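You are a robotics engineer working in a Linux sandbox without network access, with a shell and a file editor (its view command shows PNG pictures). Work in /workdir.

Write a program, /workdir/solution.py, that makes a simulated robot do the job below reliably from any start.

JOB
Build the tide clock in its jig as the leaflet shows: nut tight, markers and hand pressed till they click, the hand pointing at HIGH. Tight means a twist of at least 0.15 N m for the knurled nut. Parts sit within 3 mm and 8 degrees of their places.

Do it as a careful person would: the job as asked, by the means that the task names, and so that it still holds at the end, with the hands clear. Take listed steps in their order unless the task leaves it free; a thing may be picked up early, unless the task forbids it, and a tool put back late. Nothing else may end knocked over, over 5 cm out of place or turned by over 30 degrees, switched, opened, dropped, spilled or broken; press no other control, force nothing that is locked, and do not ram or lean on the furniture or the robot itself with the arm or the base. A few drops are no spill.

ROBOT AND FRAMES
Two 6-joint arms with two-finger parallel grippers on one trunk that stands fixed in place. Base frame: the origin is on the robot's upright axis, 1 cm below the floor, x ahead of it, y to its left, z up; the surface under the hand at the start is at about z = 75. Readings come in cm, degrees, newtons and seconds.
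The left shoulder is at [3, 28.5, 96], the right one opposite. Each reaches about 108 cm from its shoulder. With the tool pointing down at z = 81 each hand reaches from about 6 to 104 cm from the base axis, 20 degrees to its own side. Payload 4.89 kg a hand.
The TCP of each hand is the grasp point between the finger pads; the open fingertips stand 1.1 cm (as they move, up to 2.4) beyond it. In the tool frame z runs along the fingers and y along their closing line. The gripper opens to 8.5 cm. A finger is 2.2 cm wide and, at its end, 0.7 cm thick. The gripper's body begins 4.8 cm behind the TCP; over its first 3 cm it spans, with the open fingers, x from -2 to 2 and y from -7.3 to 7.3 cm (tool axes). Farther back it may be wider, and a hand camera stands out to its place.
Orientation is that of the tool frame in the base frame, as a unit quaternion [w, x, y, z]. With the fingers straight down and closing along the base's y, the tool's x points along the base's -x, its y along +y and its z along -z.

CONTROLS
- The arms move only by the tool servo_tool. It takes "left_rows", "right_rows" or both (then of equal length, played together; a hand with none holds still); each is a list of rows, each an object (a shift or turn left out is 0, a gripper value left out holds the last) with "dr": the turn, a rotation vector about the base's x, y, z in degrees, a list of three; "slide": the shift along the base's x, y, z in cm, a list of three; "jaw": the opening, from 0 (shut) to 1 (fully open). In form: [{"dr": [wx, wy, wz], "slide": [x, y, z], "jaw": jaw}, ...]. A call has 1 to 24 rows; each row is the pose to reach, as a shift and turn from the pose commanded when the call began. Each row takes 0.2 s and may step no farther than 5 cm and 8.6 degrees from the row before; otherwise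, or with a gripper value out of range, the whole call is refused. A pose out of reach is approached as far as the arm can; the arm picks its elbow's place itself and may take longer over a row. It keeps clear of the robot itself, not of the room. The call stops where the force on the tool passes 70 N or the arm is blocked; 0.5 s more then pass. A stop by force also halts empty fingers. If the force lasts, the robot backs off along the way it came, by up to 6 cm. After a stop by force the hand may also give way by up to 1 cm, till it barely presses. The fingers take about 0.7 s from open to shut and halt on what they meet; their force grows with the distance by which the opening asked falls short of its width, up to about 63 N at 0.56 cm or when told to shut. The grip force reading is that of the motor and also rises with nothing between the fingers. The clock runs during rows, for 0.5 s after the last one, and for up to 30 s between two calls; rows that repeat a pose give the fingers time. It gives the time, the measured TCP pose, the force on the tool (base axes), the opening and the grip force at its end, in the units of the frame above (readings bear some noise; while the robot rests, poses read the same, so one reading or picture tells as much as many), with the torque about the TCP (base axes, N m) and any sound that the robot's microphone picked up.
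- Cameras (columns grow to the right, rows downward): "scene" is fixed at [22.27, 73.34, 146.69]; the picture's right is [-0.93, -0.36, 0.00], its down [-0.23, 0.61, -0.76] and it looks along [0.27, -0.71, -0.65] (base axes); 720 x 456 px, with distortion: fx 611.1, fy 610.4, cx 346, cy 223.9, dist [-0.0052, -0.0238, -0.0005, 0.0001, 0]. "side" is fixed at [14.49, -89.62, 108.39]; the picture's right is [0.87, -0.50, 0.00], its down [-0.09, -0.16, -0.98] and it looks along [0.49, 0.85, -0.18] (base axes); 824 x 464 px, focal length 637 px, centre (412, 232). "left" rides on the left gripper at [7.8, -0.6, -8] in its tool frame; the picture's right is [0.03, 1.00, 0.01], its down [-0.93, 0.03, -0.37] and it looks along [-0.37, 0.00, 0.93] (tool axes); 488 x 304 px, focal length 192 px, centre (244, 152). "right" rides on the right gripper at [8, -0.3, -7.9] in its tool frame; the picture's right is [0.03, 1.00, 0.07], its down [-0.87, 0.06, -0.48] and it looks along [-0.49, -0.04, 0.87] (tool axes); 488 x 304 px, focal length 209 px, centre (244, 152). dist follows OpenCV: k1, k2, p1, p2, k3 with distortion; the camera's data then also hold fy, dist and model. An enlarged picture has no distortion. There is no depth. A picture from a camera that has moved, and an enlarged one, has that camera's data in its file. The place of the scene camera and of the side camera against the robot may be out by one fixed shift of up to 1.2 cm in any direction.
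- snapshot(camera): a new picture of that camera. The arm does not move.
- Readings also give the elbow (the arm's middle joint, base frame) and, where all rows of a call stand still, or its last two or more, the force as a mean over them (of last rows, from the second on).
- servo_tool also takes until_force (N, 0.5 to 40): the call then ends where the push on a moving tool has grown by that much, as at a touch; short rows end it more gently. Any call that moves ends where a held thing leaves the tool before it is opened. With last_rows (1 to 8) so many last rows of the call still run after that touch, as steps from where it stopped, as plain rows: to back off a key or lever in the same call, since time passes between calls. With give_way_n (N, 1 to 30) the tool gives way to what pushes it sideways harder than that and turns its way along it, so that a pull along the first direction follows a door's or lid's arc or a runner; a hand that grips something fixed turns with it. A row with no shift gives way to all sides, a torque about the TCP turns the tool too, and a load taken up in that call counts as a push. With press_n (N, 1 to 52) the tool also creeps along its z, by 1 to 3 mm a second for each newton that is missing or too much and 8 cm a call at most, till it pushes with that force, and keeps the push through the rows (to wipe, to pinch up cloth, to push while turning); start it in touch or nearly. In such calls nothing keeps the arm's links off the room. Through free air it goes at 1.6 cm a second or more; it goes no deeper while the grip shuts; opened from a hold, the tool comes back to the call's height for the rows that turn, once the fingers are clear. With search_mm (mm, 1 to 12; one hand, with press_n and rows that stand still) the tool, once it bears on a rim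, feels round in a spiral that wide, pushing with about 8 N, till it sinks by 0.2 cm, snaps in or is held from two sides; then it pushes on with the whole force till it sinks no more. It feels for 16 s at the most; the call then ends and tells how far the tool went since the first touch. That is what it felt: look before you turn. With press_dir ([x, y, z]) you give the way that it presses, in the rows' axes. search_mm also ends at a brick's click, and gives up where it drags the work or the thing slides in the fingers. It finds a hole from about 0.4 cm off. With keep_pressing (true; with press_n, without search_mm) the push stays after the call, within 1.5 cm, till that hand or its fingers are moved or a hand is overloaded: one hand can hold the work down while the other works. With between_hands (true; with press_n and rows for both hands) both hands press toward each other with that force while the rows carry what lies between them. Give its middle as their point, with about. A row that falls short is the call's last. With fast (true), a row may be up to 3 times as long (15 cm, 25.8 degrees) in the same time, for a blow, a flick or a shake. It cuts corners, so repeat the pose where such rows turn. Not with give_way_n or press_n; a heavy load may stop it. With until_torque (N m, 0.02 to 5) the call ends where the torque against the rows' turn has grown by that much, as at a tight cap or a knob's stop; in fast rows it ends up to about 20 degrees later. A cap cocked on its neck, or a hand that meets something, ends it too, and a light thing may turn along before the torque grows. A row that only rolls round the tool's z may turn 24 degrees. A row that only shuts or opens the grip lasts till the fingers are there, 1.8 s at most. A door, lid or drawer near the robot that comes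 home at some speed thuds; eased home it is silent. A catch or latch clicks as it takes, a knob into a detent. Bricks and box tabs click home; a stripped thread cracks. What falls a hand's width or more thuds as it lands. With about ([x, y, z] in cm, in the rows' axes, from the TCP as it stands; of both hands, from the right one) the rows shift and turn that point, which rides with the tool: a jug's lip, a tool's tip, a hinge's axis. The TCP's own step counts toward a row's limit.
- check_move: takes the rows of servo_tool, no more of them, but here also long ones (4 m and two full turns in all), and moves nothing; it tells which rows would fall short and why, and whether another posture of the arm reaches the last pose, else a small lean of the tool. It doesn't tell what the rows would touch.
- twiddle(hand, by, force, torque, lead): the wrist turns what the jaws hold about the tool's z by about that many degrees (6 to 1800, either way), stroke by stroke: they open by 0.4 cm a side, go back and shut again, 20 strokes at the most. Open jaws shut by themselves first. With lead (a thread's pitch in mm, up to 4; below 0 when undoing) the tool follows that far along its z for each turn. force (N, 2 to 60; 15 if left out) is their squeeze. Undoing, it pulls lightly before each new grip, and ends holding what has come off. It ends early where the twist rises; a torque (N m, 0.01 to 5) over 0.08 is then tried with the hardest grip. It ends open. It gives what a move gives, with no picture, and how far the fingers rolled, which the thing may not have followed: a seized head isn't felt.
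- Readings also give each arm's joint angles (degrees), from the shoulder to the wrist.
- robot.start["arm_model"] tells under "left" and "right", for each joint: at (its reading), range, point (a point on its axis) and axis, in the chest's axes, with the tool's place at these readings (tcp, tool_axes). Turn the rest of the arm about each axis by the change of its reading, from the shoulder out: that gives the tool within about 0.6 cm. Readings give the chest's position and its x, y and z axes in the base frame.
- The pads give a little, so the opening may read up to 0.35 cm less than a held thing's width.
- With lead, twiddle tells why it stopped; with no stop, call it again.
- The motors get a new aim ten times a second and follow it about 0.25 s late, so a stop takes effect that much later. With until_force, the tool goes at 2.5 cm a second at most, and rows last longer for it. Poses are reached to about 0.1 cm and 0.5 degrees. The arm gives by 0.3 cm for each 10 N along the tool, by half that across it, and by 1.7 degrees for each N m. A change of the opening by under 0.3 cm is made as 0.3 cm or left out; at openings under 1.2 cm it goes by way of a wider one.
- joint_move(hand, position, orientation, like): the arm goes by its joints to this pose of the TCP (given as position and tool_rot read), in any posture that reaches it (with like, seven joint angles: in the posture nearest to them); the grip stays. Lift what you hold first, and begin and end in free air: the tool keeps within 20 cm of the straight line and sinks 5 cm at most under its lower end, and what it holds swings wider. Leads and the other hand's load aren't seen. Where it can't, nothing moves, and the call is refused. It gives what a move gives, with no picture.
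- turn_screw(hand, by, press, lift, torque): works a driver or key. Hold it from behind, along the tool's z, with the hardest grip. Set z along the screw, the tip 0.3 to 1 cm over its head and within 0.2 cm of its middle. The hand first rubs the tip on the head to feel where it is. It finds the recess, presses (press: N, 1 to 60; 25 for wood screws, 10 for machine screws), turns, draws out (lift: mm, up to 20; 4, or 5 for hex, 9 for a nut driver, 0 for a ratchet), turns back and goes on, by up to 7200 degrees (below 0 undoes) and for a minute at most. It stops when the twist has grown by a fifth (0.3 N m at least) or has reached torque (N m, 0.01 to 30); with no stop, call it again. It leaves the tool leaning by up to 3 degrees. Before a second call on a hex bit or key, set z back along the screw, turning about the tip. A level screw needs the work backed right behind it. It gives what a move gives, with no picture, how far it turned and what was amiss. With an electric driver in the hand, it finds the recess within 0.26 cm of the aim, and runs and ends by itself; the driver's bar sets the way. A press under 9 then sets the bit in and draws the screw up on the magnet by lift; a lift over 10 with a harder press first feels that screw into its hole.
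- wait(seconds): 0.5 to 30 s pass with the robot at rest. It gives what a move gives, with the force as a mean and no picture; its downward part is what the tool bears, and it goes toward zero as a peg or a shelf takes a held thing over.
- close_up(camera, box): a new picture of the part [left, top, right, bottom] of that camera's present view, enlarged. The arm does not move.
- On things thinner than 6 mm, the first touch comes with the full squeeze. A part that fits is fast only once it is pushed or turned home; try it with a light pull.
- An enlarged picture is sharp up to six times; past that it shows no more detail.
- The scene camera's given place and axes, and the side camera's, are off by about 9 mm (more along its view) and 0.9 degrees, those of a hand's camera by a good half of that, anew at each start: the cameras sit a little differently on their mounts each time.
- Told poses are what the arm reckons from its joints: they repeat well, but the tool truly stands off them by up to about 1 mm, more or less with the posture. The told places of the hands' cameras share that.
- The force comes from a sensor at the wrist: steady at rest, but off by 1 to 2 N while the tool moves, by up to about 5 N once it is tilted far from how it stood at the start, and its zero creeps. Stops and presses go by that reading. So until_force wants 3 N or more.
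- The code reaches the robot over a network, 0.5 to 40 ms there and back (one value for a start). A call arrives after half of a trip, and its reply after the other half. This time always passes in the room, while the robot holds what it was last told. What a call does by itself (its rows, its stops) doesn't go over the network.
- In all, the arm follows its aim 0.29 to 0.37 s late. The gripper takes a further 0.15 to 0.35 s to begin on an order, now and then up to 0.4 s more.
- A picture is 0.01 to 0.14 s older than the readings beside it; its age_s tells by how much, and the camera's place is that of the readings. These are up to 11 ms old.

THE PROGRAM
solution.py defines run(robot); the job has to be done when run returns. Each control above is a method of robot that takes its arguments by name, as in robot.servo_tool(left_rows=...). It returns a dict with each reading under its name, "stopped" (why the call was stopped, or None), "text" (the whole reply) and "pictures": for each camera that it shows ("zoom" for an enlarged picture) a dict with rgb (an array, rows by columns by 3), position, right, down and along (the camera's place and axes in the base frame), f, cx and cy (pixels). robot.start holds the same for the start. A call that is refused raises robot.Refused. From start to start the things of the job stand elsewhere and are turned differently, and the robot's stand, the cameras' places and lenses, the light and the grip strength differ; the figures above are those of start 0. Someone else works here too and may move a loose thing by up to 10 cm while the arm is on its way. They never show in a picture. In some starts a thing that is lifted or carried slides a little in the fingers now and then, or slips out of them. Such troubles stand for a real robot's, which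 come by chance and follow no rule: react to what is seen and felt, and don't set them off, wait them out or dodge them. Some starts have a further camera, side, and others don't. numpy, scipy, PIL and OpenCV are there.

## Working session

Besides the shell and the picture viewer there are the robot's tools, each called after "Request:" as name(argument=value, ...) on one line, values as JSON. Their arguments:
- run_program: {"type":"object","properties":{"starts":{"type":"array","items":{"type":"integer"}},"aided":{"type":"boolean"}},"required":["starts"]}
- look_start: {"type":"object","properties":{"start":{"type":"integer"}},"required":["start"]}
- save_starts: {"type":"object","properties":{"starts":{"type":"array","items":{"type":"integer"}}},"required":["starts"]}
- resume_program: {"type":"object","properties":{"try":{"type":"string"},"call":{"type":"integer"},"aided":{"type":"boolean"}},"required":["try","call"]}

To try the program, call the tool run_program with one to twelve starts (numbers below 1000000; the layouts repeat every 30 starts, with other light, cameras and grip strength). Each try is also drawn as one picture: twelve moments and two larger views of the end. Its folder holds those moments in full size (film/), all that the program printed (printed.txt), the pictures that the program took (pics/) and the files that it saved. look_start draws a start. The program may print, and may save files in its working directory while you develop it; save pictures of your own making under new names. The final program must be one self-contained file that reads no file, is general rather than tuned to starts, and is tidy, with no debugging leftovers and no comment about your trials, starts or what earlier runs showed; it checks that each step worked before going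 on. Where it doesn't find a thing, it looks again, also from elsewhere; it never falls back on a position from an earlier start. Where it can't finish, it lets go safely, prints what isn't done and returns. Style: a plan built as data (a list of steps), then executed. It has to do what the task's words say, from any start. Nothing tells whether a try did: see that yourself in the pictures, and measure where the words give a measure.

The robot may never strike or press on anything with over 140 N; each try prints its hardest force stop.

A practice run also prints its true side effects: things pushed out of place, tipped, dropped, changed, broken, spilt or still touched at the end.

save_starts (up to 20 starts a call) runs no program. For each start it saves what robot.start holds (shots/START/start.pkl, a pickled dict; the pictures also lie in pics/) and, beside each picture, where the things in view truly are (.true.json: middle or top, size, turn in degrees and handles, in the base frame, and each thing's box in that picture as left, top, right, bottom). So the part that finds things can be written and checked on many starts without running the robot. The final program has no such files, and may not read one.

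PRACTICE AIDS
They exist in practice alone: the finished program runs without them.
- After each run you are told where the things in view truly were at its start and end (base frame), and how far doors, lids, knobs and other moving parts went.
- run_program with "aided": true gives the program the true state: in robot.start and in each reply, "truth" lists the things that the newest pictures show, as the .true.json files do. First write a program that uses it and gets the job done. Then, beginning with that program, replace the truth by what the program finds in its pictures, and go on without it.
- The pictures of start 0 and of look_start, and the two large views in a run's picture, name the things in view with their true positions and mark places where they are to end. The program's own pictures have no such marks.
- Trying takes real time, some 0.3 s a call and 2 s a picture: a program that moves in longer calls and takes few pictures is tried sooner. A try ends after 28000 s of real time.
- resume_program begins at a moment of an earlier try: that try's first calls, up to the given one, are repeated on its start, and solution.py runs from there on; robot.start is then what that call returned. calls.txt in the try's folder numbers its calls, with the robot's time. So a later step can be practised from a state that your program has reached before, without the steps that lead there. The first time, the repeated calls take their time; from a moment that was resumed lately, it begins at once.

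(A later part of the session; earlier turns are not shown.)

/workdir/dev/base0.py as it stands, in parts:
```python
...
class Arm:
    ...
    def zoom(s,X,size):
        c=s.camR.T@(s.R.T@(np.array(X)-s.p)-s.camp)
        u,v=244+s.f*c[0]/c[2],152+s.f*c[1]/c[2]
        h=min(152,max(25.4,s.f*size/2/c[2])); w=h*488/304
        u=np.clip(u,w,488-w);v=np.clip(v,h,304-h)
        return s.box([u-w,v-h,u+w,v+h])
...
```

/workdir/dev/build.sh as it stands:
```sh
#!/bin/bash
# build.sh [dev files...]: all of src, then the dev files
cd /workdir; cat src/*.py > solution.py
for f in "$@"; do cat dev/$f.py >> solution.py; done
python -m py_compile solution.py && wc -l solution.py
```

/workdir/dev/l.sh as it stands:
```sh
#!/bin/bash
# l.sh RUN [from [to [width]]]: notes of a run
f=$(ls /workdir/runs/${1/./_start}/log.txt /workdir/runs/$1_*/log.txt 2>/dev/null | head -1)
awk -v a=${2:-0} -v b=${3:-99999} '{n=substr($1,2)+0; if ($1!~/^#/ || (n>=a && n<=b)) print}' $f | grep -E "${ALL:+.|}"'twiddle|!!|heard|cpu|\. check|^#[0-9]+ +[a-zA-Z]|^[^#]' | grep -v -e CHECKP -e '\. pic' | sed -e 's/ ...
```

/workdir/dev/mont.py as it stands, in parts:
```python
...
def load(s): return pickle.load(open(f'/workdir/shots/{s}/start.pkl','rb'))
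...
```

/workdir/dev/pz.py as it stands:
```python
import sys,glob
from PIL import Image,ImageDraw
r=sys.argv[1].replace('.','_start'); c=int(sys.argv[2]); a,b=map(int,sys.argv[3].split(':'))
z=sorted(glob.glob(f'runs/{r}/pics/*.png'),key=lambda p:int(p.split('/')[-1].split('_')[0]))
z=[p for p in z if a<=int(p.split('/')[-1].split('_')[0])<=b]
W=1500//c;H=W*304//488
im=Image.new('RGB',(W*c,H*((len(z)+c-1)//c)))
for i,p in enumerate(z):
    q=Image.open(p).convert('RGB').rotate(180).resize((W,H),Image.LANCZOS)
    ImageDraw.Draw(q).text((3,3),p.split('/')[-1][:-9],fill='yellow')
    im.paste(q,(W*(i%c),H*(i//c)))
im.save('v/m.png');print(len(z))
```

View /workdir/v/m.png

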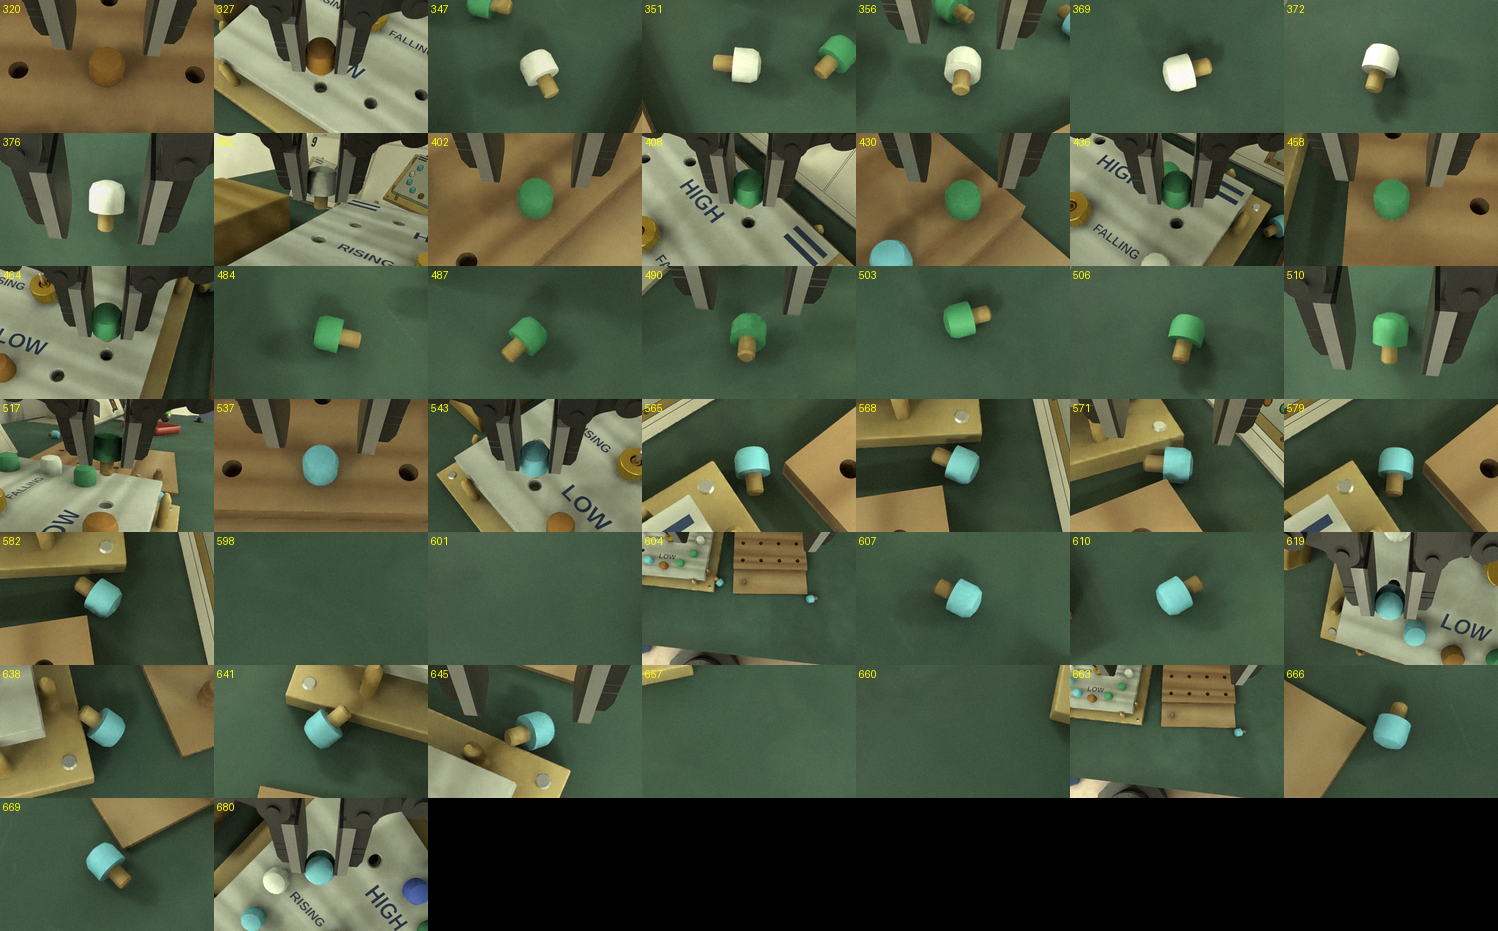

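```bash
cd /workdir && cat dev/full.py | head -60; cat dev/trace.py | head -70; dev/build.sh trace full; echo "_STOP=17" >> solution.py
```

```text
_BLOB=None
def run(robot):
    robot=_Proxy(robot);k0=0
    try:
        if _BLOB:
            import base64;d=restore(robot,base64.b64decode(_BLOB));b,steps,k0=d['bench'],d['steps'],d.get('k',0)
        else:
            b=Bench(robot);steps=persist(b,Step('stock',take_stock));note(steps)
        for k,step in enumerate(assembly(steps)):
            if k<k0: continue
            if k>=globals().get('_STOP',99): break
            checkpoint(b,str(k),steps=steps,k=k);note('STEP',step[0])
            persist(b,step)
        else: print('DONE');note('DONE')
    except Exception: note(_tb.format_exc()); print(_tb.format_exc()[-100:])
    stand_down(b)

# ---- dev tracing
import pickle as _pk, io as _io, time as _time, traceback as _tb
np.set_printoptions(precision=2,suppress=True,linewidth=250)
_LOG=open('log.txt','w'); NCALL=[0]; VERB=[True]; _T=[0.0]
def note(*a):
    print(f'#{NCALL[0]}',*[f'{x:.3f}' if isinstance(x,(float,np.floating)) else x for x in a],file=_LOG,flush=True)
def where(e): return ' '.join(f.name for f in _tb.extract_tb(e.__traceback__)[1:])
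class _Proxy:
    def __init__(s,r): s._r=r; s.start=r.start; s.Refused=r.Refused
    def __getattr__(s,n):
        f=getattr(s._r,n)
        def g(**k):
            dt=_time.process_time()-_T[0]
            if dt>4: note('  . cpu',dt)
            NCALL[0]+=1
            try: r=f(**k)
            finally: _T[0]=_time.process_time()
            if n in('snapshot','close_up'): note('  . pic',k.get('camera'))
            if n=='check_move' and 'every row is in reach' not in r['text']: note('  . check',r['text'][:200].replace('\n',' '))
            return r
        return g
_call=Rig.call
def _tcall(self,control,**kw):
    r=_call(self,control,**kw)
    extra={k:v for k,v in r.items() if not k.startswith(('left_','right_','chest','left j','right j')) and k not in('text','pictures','truth','time_s') and v is not None}
    if extra.get('stopped'): extra={k:v for k,v in extra.items() if not k.startswith('stopped ')};extra['stopped']=extra['stopped'].replace('the force on the tool changed by as much as was asked','FORCE').split('; the commanded')[0]
    o={k:v for k,v in kw.items() if not k.endswith('_rows')}
    s=f"  . t{r['time_s']} {control if control!='servo_tool' else ''} {o or ''}"
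    for a in self.arms:
        if a.side+'_rows' in kw or kw.get('hand')==a.side: s+=f" {a.side[0].upper()}{a.pose.p} F{a.force} T{a.torque} w{a.opening} g{r[a.side+'_grasp_force']}"
    if any(k not in('stopped','heard') for k in extra) and control=='servo_tool': s='!!'+s
    note(s,extra or '')
    return r
Rig.call=_tcall
Arm.torque=property(lambda s:np.array(s.rig.state[s.side+"_ft_torque"],float))
Pose.__repr__=lambda s:f"<{s.p} "+(f"axis{heading(s.axis):.0f}" if 12<s.tilt<168 else f"yaw{s.yaw:.1f}")+f" tilt{s.tilt:.1f}>"
class _P(_pk.Pickler):
    def persistent_id(s,o):
        if isinstance(o,_Proxy): return 'robot'
        if isinstance(o,type) and globals().get(o.__name__) is o and o.__module__==Pose.__module__: return o.__name__
def checkpoint(bench,tag,**more):
    st=bench.rig.state; bench.rig.state=None
    with open(f'ck_{NCALL[0]}_{tag}.pkl','wb') as f: _P(f,protocol=1).dump(dict(bench=bench,n=NCALL[0],**more))
    bench.rig.state=st; note('CHECKPOINT',tag)
def restore(robot,blob):
    class U(_pk.Unpickler):
        def persistent_load(s,k): return robot if k=='robot' else globals()[k]
    d=U(_io.BytesIO(blob)).load(); d['bench'].rig.state=robot.start; NCALL[0]=d['n']
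    return d
Part.seat=Part.clicks=None
2613 solution.py
```

```bash
cd /workdir && cat src/50_survey.py | sed -n 150,420p; cat src/80_run.py
```

```text
    find_leaflet(bench, arm)
    return read_leaflet(bench, arm)


def use(bench, arm):
    """Lets one arm work alone, by its own measure of the dial."""
    bench.park(bench.left if arm is bench.right else bench.right)
    bench.arm = arm
    if not arm.calibrated:
        calibrate(bench, arm, sight_dial(bench.look(arm, bench.dial.p, 48, 24, Z - 0.2 * X), bench.dial))
    elif not arm.dial:
        measure_dial(bench, arm)
    bench.dial = arm.dial


def arm_for(bench, point):
    """The arm at work, or else the other one where it is ready and a point lies beyond the jig on its side."""
    other = bench.left if bench.arm is bench.right else bench.right
    if other.calibrated and other.sign * (point - bench.jig.p)[1] > JIG_HALF:
        use(bench, other)
    return bench.arm


def measure_dial(bench, arm):
    pose, share = fit_dial_face(from_two_sides(bench, arm, bench.dial.p, 22, 21), bench.dial)
    note("dial measured", arm.side, pose, share)
    if share < 0.5:
        raise Setback("the dial is not where it was")
    bench.dial = arm.dial = pose if pose.tilt > 0.7 else Pose(pose.p, turn(Z * pose.yaw), pose.s)


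def patches(bench, near):
    """Views of the bench with their middles, patch by patch outward from a point, from above and then aslant."""
    points = sorted((bench.ground.world([x, y, 1.0]) for x, y in PATCHES), key=lambda point: norm(point - near))
    for slant in ([-0.1, 0, 1], [-0.4, -0.45, 1], [-0.3, 0.45, 1]):
        for point in points:
            try:
                yield bench.look(arm_for(bench, point), point, 36, 32, bench.jig.R @ slant, bench.jig.yaw), point
            except NoWay:
                continue


def examine_slab(bench, slab):
    """The movement, if a black slab turns out to be it in close views."""
    top = slab.p + Z * (0.3 + JIG_THICK * (np.abs(bench.jig.local(slab.p)).max() < JIG_HALF))
    for _ in range(2):
        views = bench.spans(top) and close_views(bench, top, 22, 13)
        if not views:
            break
        views = [bench.past_dial(view, top) for view in views]
        pose, share = make_out_movement(views, Pose(top - 1.5 * Z, slab.R, bench.scale))
        note("movement", pose, share)
        if share < 0.42 or norm(pose.world(1.5 * Z) - top) < 2.2:
            return Part("movement", pose) if share > 0.57 else None
        top = pose.world(1.5 * Z)
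    return None


def find_movement(bench):
    """Looks over the bench for the movement, lying flat or else standing on an edge."""
    half, handled = CASE_HALF * bench.scale + 0.1, bench.last_seen is not None
    flat, on_edge = (1.2, (half, half)), (5.5, (half, 1.0))
    near, bench.last_seen = bench.last_seen if handled else bench.jig.world([-15, 15, 0]), None
    for count, (view, _) in enumerate(patches(bench, near)):
        for height, halves in (flat, on_edge) if handled or count >= len(PATCHES) else (flat,):
            for slab in spot_slabs(view, bench.table + height, halves, False):
                part = examine_slab(bench, slab)
                if part:
                    bench.parts = [part]
                    return part
    raise Setback("the movement was not found")


def find_rack(bench, arm):
    scale, top = bench.scale, bench.table + RACK_THICK * bench.scale
    middle = (RACK_DEEP + TRAY_END) / 2
    for x, y in ((-2, -24), (-12, -24), (-12, 0)):
        view = bench.look(arm, bench.jig.world([x, y, 0]), 38, 36, Z - 0.1 * X, bench.jig.yaw)
        view.hide(bench.jig.world(np.vstack([JIG_BOARD, *JIG_FITTINGS])))
        for board in spot_slabs(view, top - 0.4, scale * np.array([RACK_DEEP - middle, RACK_WIDE]), True):
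            guesses = [Pose(pose.world([-middle, 0, 0.4]), pose.R, scale) for pose in quarter_turns(board)]
            rack, share = locate(from_two_sides(bench, arm, board.p, 28, 28), guesses, rack_outline, 2.5)
            note("rack", rack, share, rack.p[2] - top)
            if share > 0.75:
                bench.rack = rack
                return
    raise Setback("the rack was not found")


def note_spots(bench, view, middle):
    """Brings the list of small things up to date for all that a view shows."""
    known = [(bench.leaflet, SHEET)] + [bench.scrap_tray] * bool(bench.scrap_tray)
    known += [(part.pose, body) for part in bench.parts for body in BODIES[part.kind]
              if body is not CASE and body is not HANGER]
    seats = [Part("marker", Pose(bench.rack.world(hole), None, bench.scale)) for hole in RACK_HOLES]
    seats.append(Part("washer", Pose(bench.rack.world(WASHER_POST), None, bench.scale)))
    ground, fresh = Obstacles(bench.floors()), []
    for spot in spots_in(view, middle, 30):
        uv = view.project(spot.p)
        if any(depth_in(view, *thing, uv) > 0 for thing in known) or not bench.spans(spot.p):
            continue
        seat = min(seats, key=lambda seat: norm(view.on_plane(uv, seat.middle) - seat.middle))
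        if norm(view.on_plane(uv, seat.middle) - seat.middle) < 0.7:
            if not any(other.seat is seat for other in fresh) and stands_there(view, seat):
                seat.colour = head_colour(view, seat.pose) if seat.kind == "marker" else None
                spot.p, spot.seat, spot.name = seat.middle, seat, seat.name
            else:
                spot.vain_looks = 1
        if not spot.seat:
            spot.p = view.on_plane(uv, Z * (ground.top(spot.p + 8 * Z) + 0.8))
            spot.vain_looks = max(old.vain_looks for old in bench.spots + [spot] if same_spot(spot, old, 0.7))
        fresh.append(spot)
    bench.spots = fresh + [old for old in bench.spots if not view.shows(view.project(old.p + ring(2.0, 0, 8))).all()
                           and all(norm((old.p - new.p)[:2]) > 1.3 for new in fresh)]


def stands_there(view, part, least=0.6):
    """Whether a picture shows at least this share of the part's outline at its pose."""
    outline = head_outline if part.kind == "marker" else None
    reach = max(3, round(0.2 * view.pixels_per_cm(part.pose.p)))
    pose, share = fit_part([view], part.kind, part.pose, (0.1, 0.1, 0, 0, 0, 0, 0), (reach, 3, 2), outline)
    note("stands", part.name, pose.p - part.pose.p, share)
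    return share > least and norm(pose.p - part.pose.p) < 0.35


def strike_off(bench, part):
    """Drops the spots that a part accounts for, but not a close neighbour of another colour."""
    body = Obstacles([(part.pose, body) for body in BODIES[part.kind]])
    strangers = [spot for spot in bench.loose_spots()
                 if min(unlikeness(spot.tint, part.name), unlikeness(spot.tint, "stem")) > 1.5]
    bench.spots = [spot for spot in bench.spots if body.distance(spot.p[None])[0] > (0.2 if spot in strangers else 0.7)]


def seek(bench, name):
    """Finds a loose part by name, looking over more and more of the bench and at ever less likely spots.

    One that lies on the dial comes first, for it is in the way.
    """
    near, bench.last_seen = bench.rack.p if bench.last_seen is None else bench.last_seen, None
    for count, patch in enumerate(itertools.chain([None], patches(bench, near))):
        if patch:
            note_spots(bench, *patch)
        for _ in range(3):
            likely = [spot for spot in bench.spots if spot.doubt(name) < 1.1 + 0.08 * count]
            if not likely:
                break
            spot = min(likely, key=lambda spot: (spot.p[2] < bench.dial.p[2], spot.doubt(name)))
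            part = spot.seat or examine(bench, spot)
            known, spot.name, spot.vain_looks = spot.name, None, spot.vain_looks + 1
            if not part:
                if known:
                    break
                continue
            strike_off(bench, part)
            if part.name == name:
                bench.parts.append(part)
                return part
            bench.spots.append(Spot(part.middle, np.array(TINTS[part.name]), 1.0, part.name))
    bench.spots = []
    raise Setback("no %s was found" % name)


def examine(bench, spot):
    """The loose part that a spot turns out to be, or None."""
    size = 12 if unlikeness(spot.tint, "hand") < 1.1 else 7
    views = close_views(bench, spot.p, 19, size, (0.35, -0.55, 0.25)[spot.vain_looks % 3])
    part = views and make_out(views, spot, Obstacles(bench.floors()), bench.scale)
    return part if part and all(norm(part.middle - other.middle) > 0.6 for other in bench.parts) else None


def look_over_parts(bench):
    use(bench, bench.right)
    find_rack(bench, bench.right)
    views = list(itertools.islice(patches(bench, bench.ground.world(-50 * Y)), 3))
    outermost = views[0][0].reduced(2)
    outermost.hide(bench.rack.world(np.vstack([RACK_BLOCK + Z, TRAY])))
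    bench.scrap_tray = spot_scrap_tray(outermost, bench.ground)
    note("scrap", bench.scrap_tray and (bench.jig.holding(bench.scrap_tray[0]), np.ptp(bench.scrap_tray[1], axis=0)))
    for view, point in views:
        note_spots(bench, view, point)


def stand_down(bench):
    """Lets go of everything and takes both hands away from the work."""
    for action, arm in itertools.product((free_hand, Bench.park), bench.rig.arms):
        try:
            action(bench, arm)
        except bench.rig.mishaps as setback:
            print("While standing down: %s" % setback)


def run(robot):
    bench = Bench(robot)
    plan = [Step("find the dial, the jig and the leaflet", take_stock), Step("build the clock", None)]
    try:
        plan = assembly(persist(bench, plan[0]))
        while plan:
            persist(bench, plan[0])
            plan.pop(0)
        print("The tide clock is built.")
    except Setback as setback:
        print("Stopped: %s. Not done: %s." % (setback, "; ".join(step.title for step in plan)))
    finally:
        stand_down(bench)
```

```bash
cd /workdir && sed -i 's/^_STOP=17/_STOP=16/' solution.py && tail -1 solution.py
```

```text
_STOP=16
```

Request:
run_program(starts=[128])

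```text
start 128: the program ran to its end; ended at 998 s after 634 calls; force stops 0; side effects: none; picture: runs/055_start128/film.png
truly, at the start (base frame, cm): clock movement middle [37.4, 5.8, 75.8], turned 124.0 degrees; tide dial middle [53.6, 13.6, 78.4], turned -90.0 degrees; dial washer middle [45.7, -24.1, 74.8], turned -11.0 degrees; sea glass marker middle [56.3, -27.7, 75.1], turned -58.0 degrees; sea glass marker middle [51.6, -28.0, 75.1], turned -80.0 degrees; sea glass marker middle [52.1, -37.1, 75.1], turned 55.0 degrees; sea glass marker middle [56.9, -36.9, 75.1], turned -149.0 degrees; sea glass marker middle [73.6, -34.2, 74.2], turned -160.0 degrees; sea glass marker middle [56.1, -23.1, 75.1], turned 7.0 degrees; sea glass marker middle [56.6, -32.3, 75.1], turned 163.0 degrees; sea glass marker middle [51.8, -32.6, 75.1], turned 46.0 degrees; sea glass marker middle [63.8, -19.0, 74.2], turned 150.0 degrees; sea glass marker middle [68.8, -32.3, 74.2], turned 149.0 degrees; sea glass marker middle [45.5, -17.8, 74.4], turned -98.0 degrees; sea glass marker middle [69.7, -40.1, 74.2], turned 6.0 degrees; knurled nut middle [46.6, -27.4, 74.2], turned 49.0 degrees
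truly, at the end (base frame, cm): clock movement middle [55.8, -6.1, 77.1], turned -92.0 degrees; tide dial middle [54.5, -6.0, 76.8], turned -91.0 degrees; dial washer middle [54.5, -6.1, 77.5], turned 50.0 degrees; sea glass marker middle [61.7, -6.2, 77.6], turned 0.0 degrees; sea glass marker middle [60.6, -9.7, 77.6], turned 10.0 degrees; sea glass marker middle [57.9, -12.3, 77.6], turned 133.0 degrees; sea glass marker middle [54.3, -13.2, 77.6], turned -105.0 degrees; sea glass marker middle [48.2, -9.4, 77.6], turned 59.0 degrees; sea glass marker middle [50.8, -12.1, 77.6], turned 22.0 degrees; sea glass marker middle [47.3, -5.8, 77.6], turned -168.0 degrees; sea glass marker middle [48.4, -2.2, 77.6], turned 104.0 degrees; sea glass marker middle [51.1, 0.3, 77.6], turned -151.0 degrees; sea glass marker middle [54.7, 1.2, 77.6], turned -105.0 degrees; sea glass marker middle [45.5, -17.8, 74.4], turned -98.0 degrees; sea glass marker middle [58.3, 0.1, 77.6], turned -61.0 degrees; knurled nut middle [54.6, -6.0, 78.1], turned 121.0 degrees
screw the nut tight: a part was lost or stopped while it was carried
press the aqua marker in at 8 o'clock: the aqua marker was not gripped
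```

```bash
cd /workdir && cp dev/solution_054.py solution.py; python - <<'E'
import json,glob,collections
c=collections.Counter()
for f in glob.glob('shots/*/pics/*scene.true.json'):
    d=json.load(open(f))
    d=d if isinstance(d,list) else d.get('things',d)
    for t in d: c[t.get('name') or t.get('thing')]+=1
print(c)
E
dev/l.sh 055.128 | grep -v -E "felt|seat|stands|gripped|regauge|heard" | sed -n 1,400p | grep -n -E "STEP|take|lay down|lost|!!" | cut -c1-190 | tail -60
```

```text
Counter({'sea glass marker': 696, 'clock movement': 58, 'tide dial': 58, 'dial washer': 58, 'knurled nut': 58})
7:#47 STEP set the movement into the jig
9:#59 take movement <[38.54 6.46 73.14] yaw-145.8 tilt0.0> left <[38.54 6.46 75.94] yaw34.2 tilt180.0> 19.690 6.972 True 0.000
12:#81 STEP lay the dial over the movement
27:#126 STEP look over the small parts
31:#165 STEP put the washer on
32:#168 take washer <[ 45.69 -24.09 74.73] yaw0.0 tilt0.0> right <[ 45.69 -24.09 76.94] yaw150.0 tilt180.0> 9.002 3.210 True 0.000
34:#188 STEP screw the nut tight
36:#197 take nut <[ 46.7 -27.34 73.84] yaw0.0 tilt0.0> right <[ 46.7 -27.34 76.44] yaw165.0 tilt180.0> 4.124 3.398 True 0.000
37:#201 SETBACK screw the nut tight Setback('a part was lost or stopped while it was carried') fit_nut bring fetch take carry
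39:#212 take nut <[ 46.65 -27.29 73.86] yaw0.0 tilt0.0> right <[ 46.65 -27.29 76.46] yaw-135.0 tilt180.0> 11.914 3.398 True 0.333
45:#243 STEP press the blue marker in at 12 o'clock
46:#246 take blue marker <[ 56.41 -27.64 74.94] yaw0.0 tilt0.0> right <[ 56.41 -27.64 77.58] yaw135.0 tilt180.0> 8.926 2.876 True 0.000
50:#270 STEP press the white marker in at 3 o'clock
51:#273 take white marker <[ 56.97 -36.85 74.94] yaw0.0 tilt0.0> right <[ 56.97 -36.85 77.58] yaw150.0 tilt180.0> 8.546 2.876 True 0.000
55:#297 STEP press the brown marker in at 6 o'clock
56:#300 take brown marker <[ 56.69 -32.25 74.94] yaw0.0 tilt0.0> right <[ 56.69 -32.25 77.58] yaw180.0 tilt180.0> 7.916 2.876 True 0.000
60:#323 STEP press the white marker in at 9 o'clock
62:#333 take white marker <[ 68.7 -32.18 74.24] axis-30 tilt90.0> right <[ 68.47 -32.04 76.06] axis-30 tilt165.0> -2.599 2.876 True 0.000
63:#339 lay down white marker <[ 36.25 -15.35 74.2 ] axis90 tilt87.0>
65:#352 take white marker <[ 36.92 -15.36 74.27] axis90 tilt90.0> right <[ 36.92 -13.21 75.76] axis-90 tilt128.0> 3.982 2.876 True 0.000
69:#374 STEP press the green marker in at 1 o'clock
70:#377 take green marker <[ 51.59 -27.93 74.94] yaw0.0 tilt0.0> right <[ 51.59 -27.93 77.58] yaw135.0 tilt180.0> 9.326 2.876 True 0.000
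74:#401 STEP press the green marker in at 2 o'clock
75:#404 take green marker <[ 52.15 -37.14 74.94] yaw0.0 tilt0.0> right <[ 52.15 -37.14 77.58] yaw135.0 tilt180.0> 8.732 2.876 True 0.000
79:#429 STEP press the green marker in at 4 o'clock
80:#432 take green marker <[ 56.13 -23.04 74.94] yaw0.0 tilt0.0> right <[ 56.13 -23.04 77.58] yaw180.0 tilt180.0> 8.291 2.876 True 0.000
84:#457 STEP press the green marker in at 5 o'clock
86:#466 take green marker <[ 73.42 -34.22 74.22] axis20 tilt90.0> right <[ 73.16 -34.31 76.05] axis20 tilt165.0> -3.604 2.876 True 0.000
87:#472 lay down green marker <[ 36.25 -15.35 74.2 ] axis90 tilt87.2>
89:#485 take green marker <[ 35.53 -15.36 74.22] axis90 tilt90.0> right <[ 35.52 -13.21 75.72] axis-90 tilt128.0> 7.635 2.876 True 0.000
93:#507 STEP press the aqua marker in at 7 o'clock
94:#510 take aqua marker <[ 51.87 -32.54 74.94] yaw0.0 tilt0.0> right <[ 51.87 -32.54 77.58] yaw180.0 tilt180.0> 8.390 2.876 True 0.000
98:#534 STEP press the aqua marker in at 8 o'clock
100:#542 take aqua marker <[ 63.64 -18.89 74.28] axis-29 tilt90.0> right <[ 63.33 -19.92 76.41] axis61 tilt165.0> -0.459 3.555 False 0.000
102:#556 take aqua marker <[ 63.59 -18.44 74.22] axis-33 tilt90.0> right <[ 63.79 -19.11 76.35] axis87 tilt165.0> 8.221 3.609 False 6.459
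103:#563 lay down aqua marker <[ 36.25 -15.35 74.2 ] axis-90 tilt85.3>
105:#577 take aqua marker <[ 36.14 -15.26 74.23] axis-93 tilt90.0> right <[ 36.05 -17.31 75.85] axis87 tilt135.0> 9.507 2.876 True 0.000
109:#600 STEP press the aqua marker in at 10 o'clock
111:#609 take aqua marker <[ 69.93 -40.05 74.18] axis-173 tilt90.0> right <[ 68.02 -40.28 75.91] axis7 tilt142.0> 7.198 2.876 True 0.000
```

View /workdir/runs/055_start128/film.png

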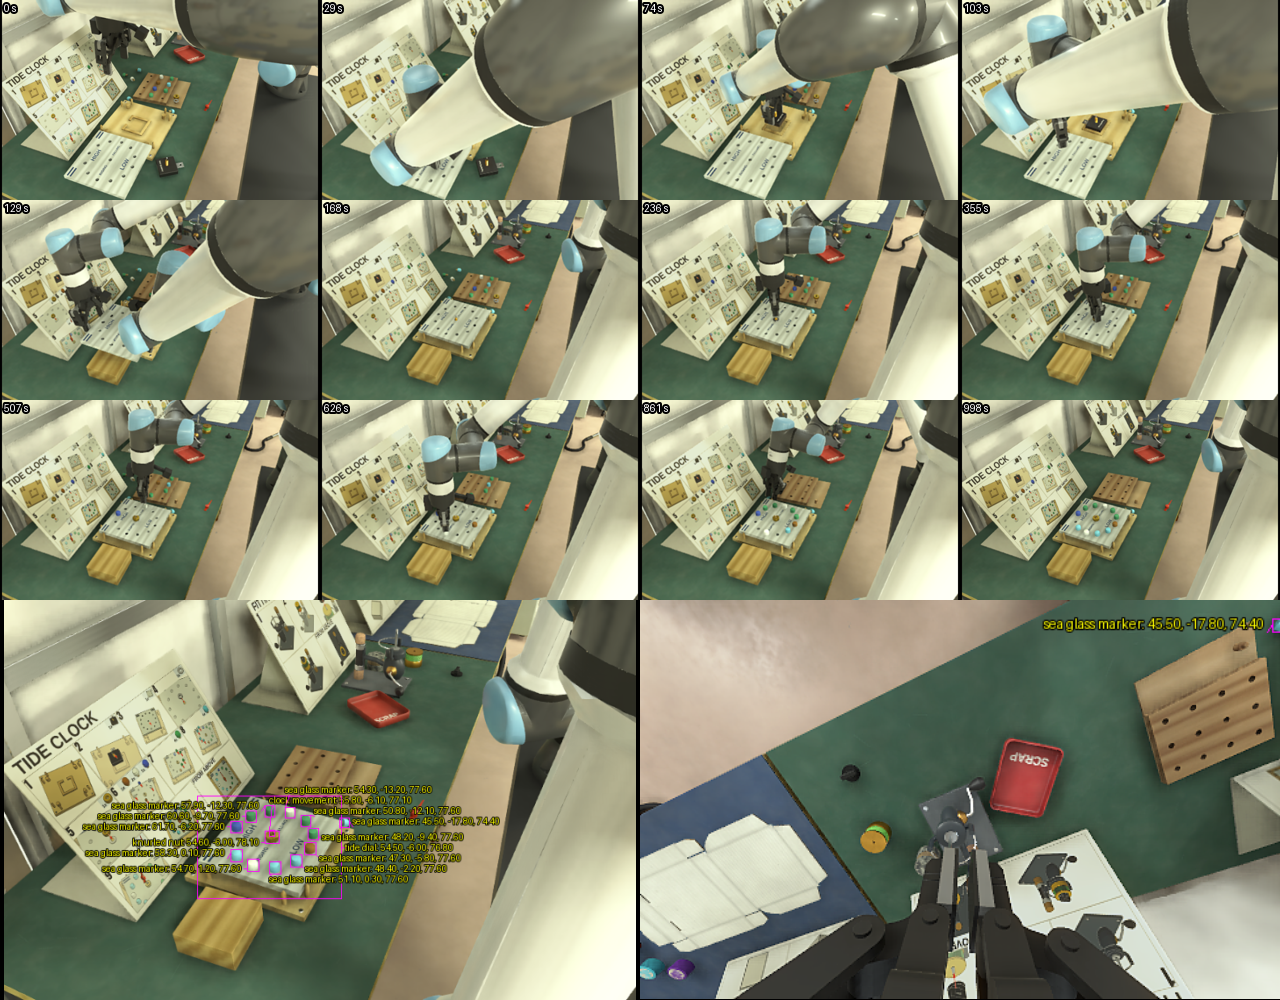

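```bash
cd /workdir && cat runs/054_start128/pics/604_zoom.json; python - <<'E'
import json,glob,numpy as np
np.set_printoptions(precision=1,suppress=True)
z=sorted(glob.glob('runs/054_start128/pics/*zoom.json'),key=lambda p:int(p.split('/')[-1].split('_')[0]))
for p in z:
    n=int(p.split('/')[-1].split('_')[0])
    if 140<n<200 or 340<n<760:
        d=json.load(open(p));P=np.array(d['position']);a=np.array(d['along']);r=np.array(d['right']);dn=np.array(d['down'])
        ray=a+r*(244-d['cx'])/d['f']+dn*(152-d['cy'])/d['f']
        q=P+ray*(74.2-P[2])/ray[2]
        print(n,P,q[:2],round(d['f']),end=' | ')
E
python dev/pz.py 054.128 4 160:200
```

```text
{"position": [35.18, -25.59, 109.46], "right": [-0.0713, 0.9975, -0.0094], "down": [0.9656, 0.0715, 0.2499], "along": [0.2499, 0.0088, -0.9683], "f": 341.0, "cx": 246.8, "cy": 180.2, "age_s": 0.04}144 [58.2  0.7 97.5] [54.  -6.8] 317 | 147 [47.5 -8.9 97.5] [55.5 -5.9] 316 | 153 [ 46.3  -6.1 124.7] [55.1 -6. ] 605 | 156 [ 54.7  -6.  109.5] [54.6 -6.1] 485 | 160 [ 52.5 -17.4  96.2] [54.8 -5.1] 334 | 163 [48.8  3.8 96.1] [55.  -7.1] 333 | 166 [51.7 -7.2 91.9] [54.6 -6.1] 227 | 174 [ 44.5 -30.8 111.6] [ 51.  -31.1] 319 | 177 [ 46.  -23.8 100.5] [ 53.2 -30.1] 302 | 181 [ 52.1 -40.1 100.5] [ 53.8 -30.9] 303 | 184 [ 46.4 -48.1 109.5] [ 52.5 -48.2] 341 | 187 [ 57.  -30.3 109.4] [ 63.1 -30.6] 340 | 190 [ 35.1 -25.6 109.5] [ 41.2 -25.8] 341 | 195 [ 38.6 -20.7  87.6] [ 45.4 -24. ] 629 | 347 [ 65.9 -26.7  91.6] [ 69. -32.] 821 | 351 [ 66.1 -38.6  91.6] [ 69.2 -33.2] 823 | 356 [ 59.9 -27.7  84.3] [ 68.5 -32.2] 659 | 369 [ 29.7 -12.4  91.5] [ 35.5 -14.6] 823 | 372 [ 37.4 -21.5  91.5] [ 36.5 -15.4] 823 | 376 [ 36.3 -12.   89.6] [ 35.8 -15.3] 671 | 382 [44.1 -5.2 84. ] [68.1  9.1] 485 | 402 [ 45.6 -22.8  88.1] [ 51.6 -28. ] 669 | 408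 [ 55.5 -15.5  90.9] [63.1 -7.3] 495 | 430 [ 46.  -32.   88.2] [ 52.2 -37.3] 672 | 436 [ 51.5 -16.6  91. ] [ 60.8 -10.5] 496 | 458 [ 48.2 -23.6  88.2] [ 56.2 -23.1] 672 | 464 [ 43.3 -14.6  90.8] [ 54.1 -11.2] 494 | 484 [ 71.  -28.   91.5] [ 74.  -33.4] 819 | 487 [ 71.  -39.9  91.5] [ 74.2 -34.6] 822 | 490 [ 64.3 -38.2  84.5] [ 73.3 -34.4] 662 | 503 [ 29.7 -12.3  91.5] [ 35.5 -14.6] 823 | 506 [ 37.5 -21.6  91.5] [ 36.6 -15.5] 823 | 510 [ 37.4 -11.9  89.7] [ 37.  -15.4] 675 | 517 [44.7  2.4 83.9] [ 52.5 -24.2] 483 | 537 [ 44.  -33.2  88.2] [ 52.  -32.6] 675 | 543 [43.  -8.2 90.8] [50.6  0.1] 494 | 565 [ 58.9 -14.7  91.5] [ 63.7 -18.8] 821 | 568 [ 63.  -25.9  91.6] [ 64.3 -19.8] 821 | 571 [ 59.2 -28.6  84.7] [ 64.  -19.9] 673 | 579 [ 58.8 -14.8  91.5] [ 63.6 -18.8] 822 | 582 [ 63.  -26.   91.5] [ 64.2 -20. ] 823 | 598 [ 30.3 -13.3  91.5] [ 36.1 -15.5] 821 | 601 [ 38.  -22.4  91.5] [ 37.1 -16.3] 822 | 604 [ 35.2 -25.6 109.5] [ 41.3 -25.8] 341 | 607 [ 65.9 -34.3  91.5] [ 69.  -39.7] 821 | 610 [ 66.  -46.2  91.6] [ 69.2 -40.9] 822 | 619 [54.1  0.5 93.5] [48.8 -0.1] 496 | 638 [ 38.7 -15.8  91.6] [ 44.6 -18. ] 823 | 641 [ 46.4 -24.9  91.6] [ 45.5 -18.7] 823 | 645 [ 43.5 -13.9  88.8] [ 45.  -17.5] 682 | 657 [ 32.  -16.5  91.5] [ 37.8 -18.7] 821 | 660 [ 39.7 -25.6  91.6] [ 38.8 -19.5] 825 | 663 [ 35.2 -25.6 109.5] [ 41.3 -25.8] 341 | 666 [ 39.2 -34.5  91.6] [ 42.4 -39.8] 822 | 669 [ 39.4 -46.4  91.6] [ 42.6 -41. ] 823 | 680 [60.1  1.2 93.6] [56.9 -0.9] 502 | 699 [ 57.  -30.5 109.4] [ 63.1 -30.6] 340 | 702 [ 35.1 -25.6 109.4] [ 41.3 -25.8] 340 | 705 [ 46.4 -48.1 109.4] [ 52.4 -48.2] 340 | 708 [ 47.8  -6.1 109.4] [53.9 -6.3] 340 | 713 [55.6  1.5 97.5] [54.3 -6.9] 316 | 716 [47.6 -8.8 97.6] [55.5 -5.8] 317 | 719 [ 56.8  11.6 109.1] [63.2 11.6] 340 | 722 [ 34.8  12.3 109.1] [41.1 12.4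] 339 | 727 [ 51.  -30.4 107.7] [ 63.1 -30.5] 340 | 733 [52.8 13.5 95.8] [51.5  5.7] 820 | 736 [45.8  4.5 95.8] [53.2  7.3] 821 | 739 [51.6 13.5 95.8] [50.3  5.7] 820 | 742 [44.6  4.5 95.8] [52.   7.3] 820 | 747 [ 29.1 -25.5 107.8] [ 41.3 -25.8] 341 | 750 [ 40.4 -48.1 107.8] [ 52.5 -48.2] 341 | 753 [ 41.9  -6.1 107.8] [54.  -6.2] 341 | 756 [60.9  5.2 91.6] [66.8  3. ] 821 | 759 [68.7 -3.9 91.6] [67.7  2.3] 823 | 10
```

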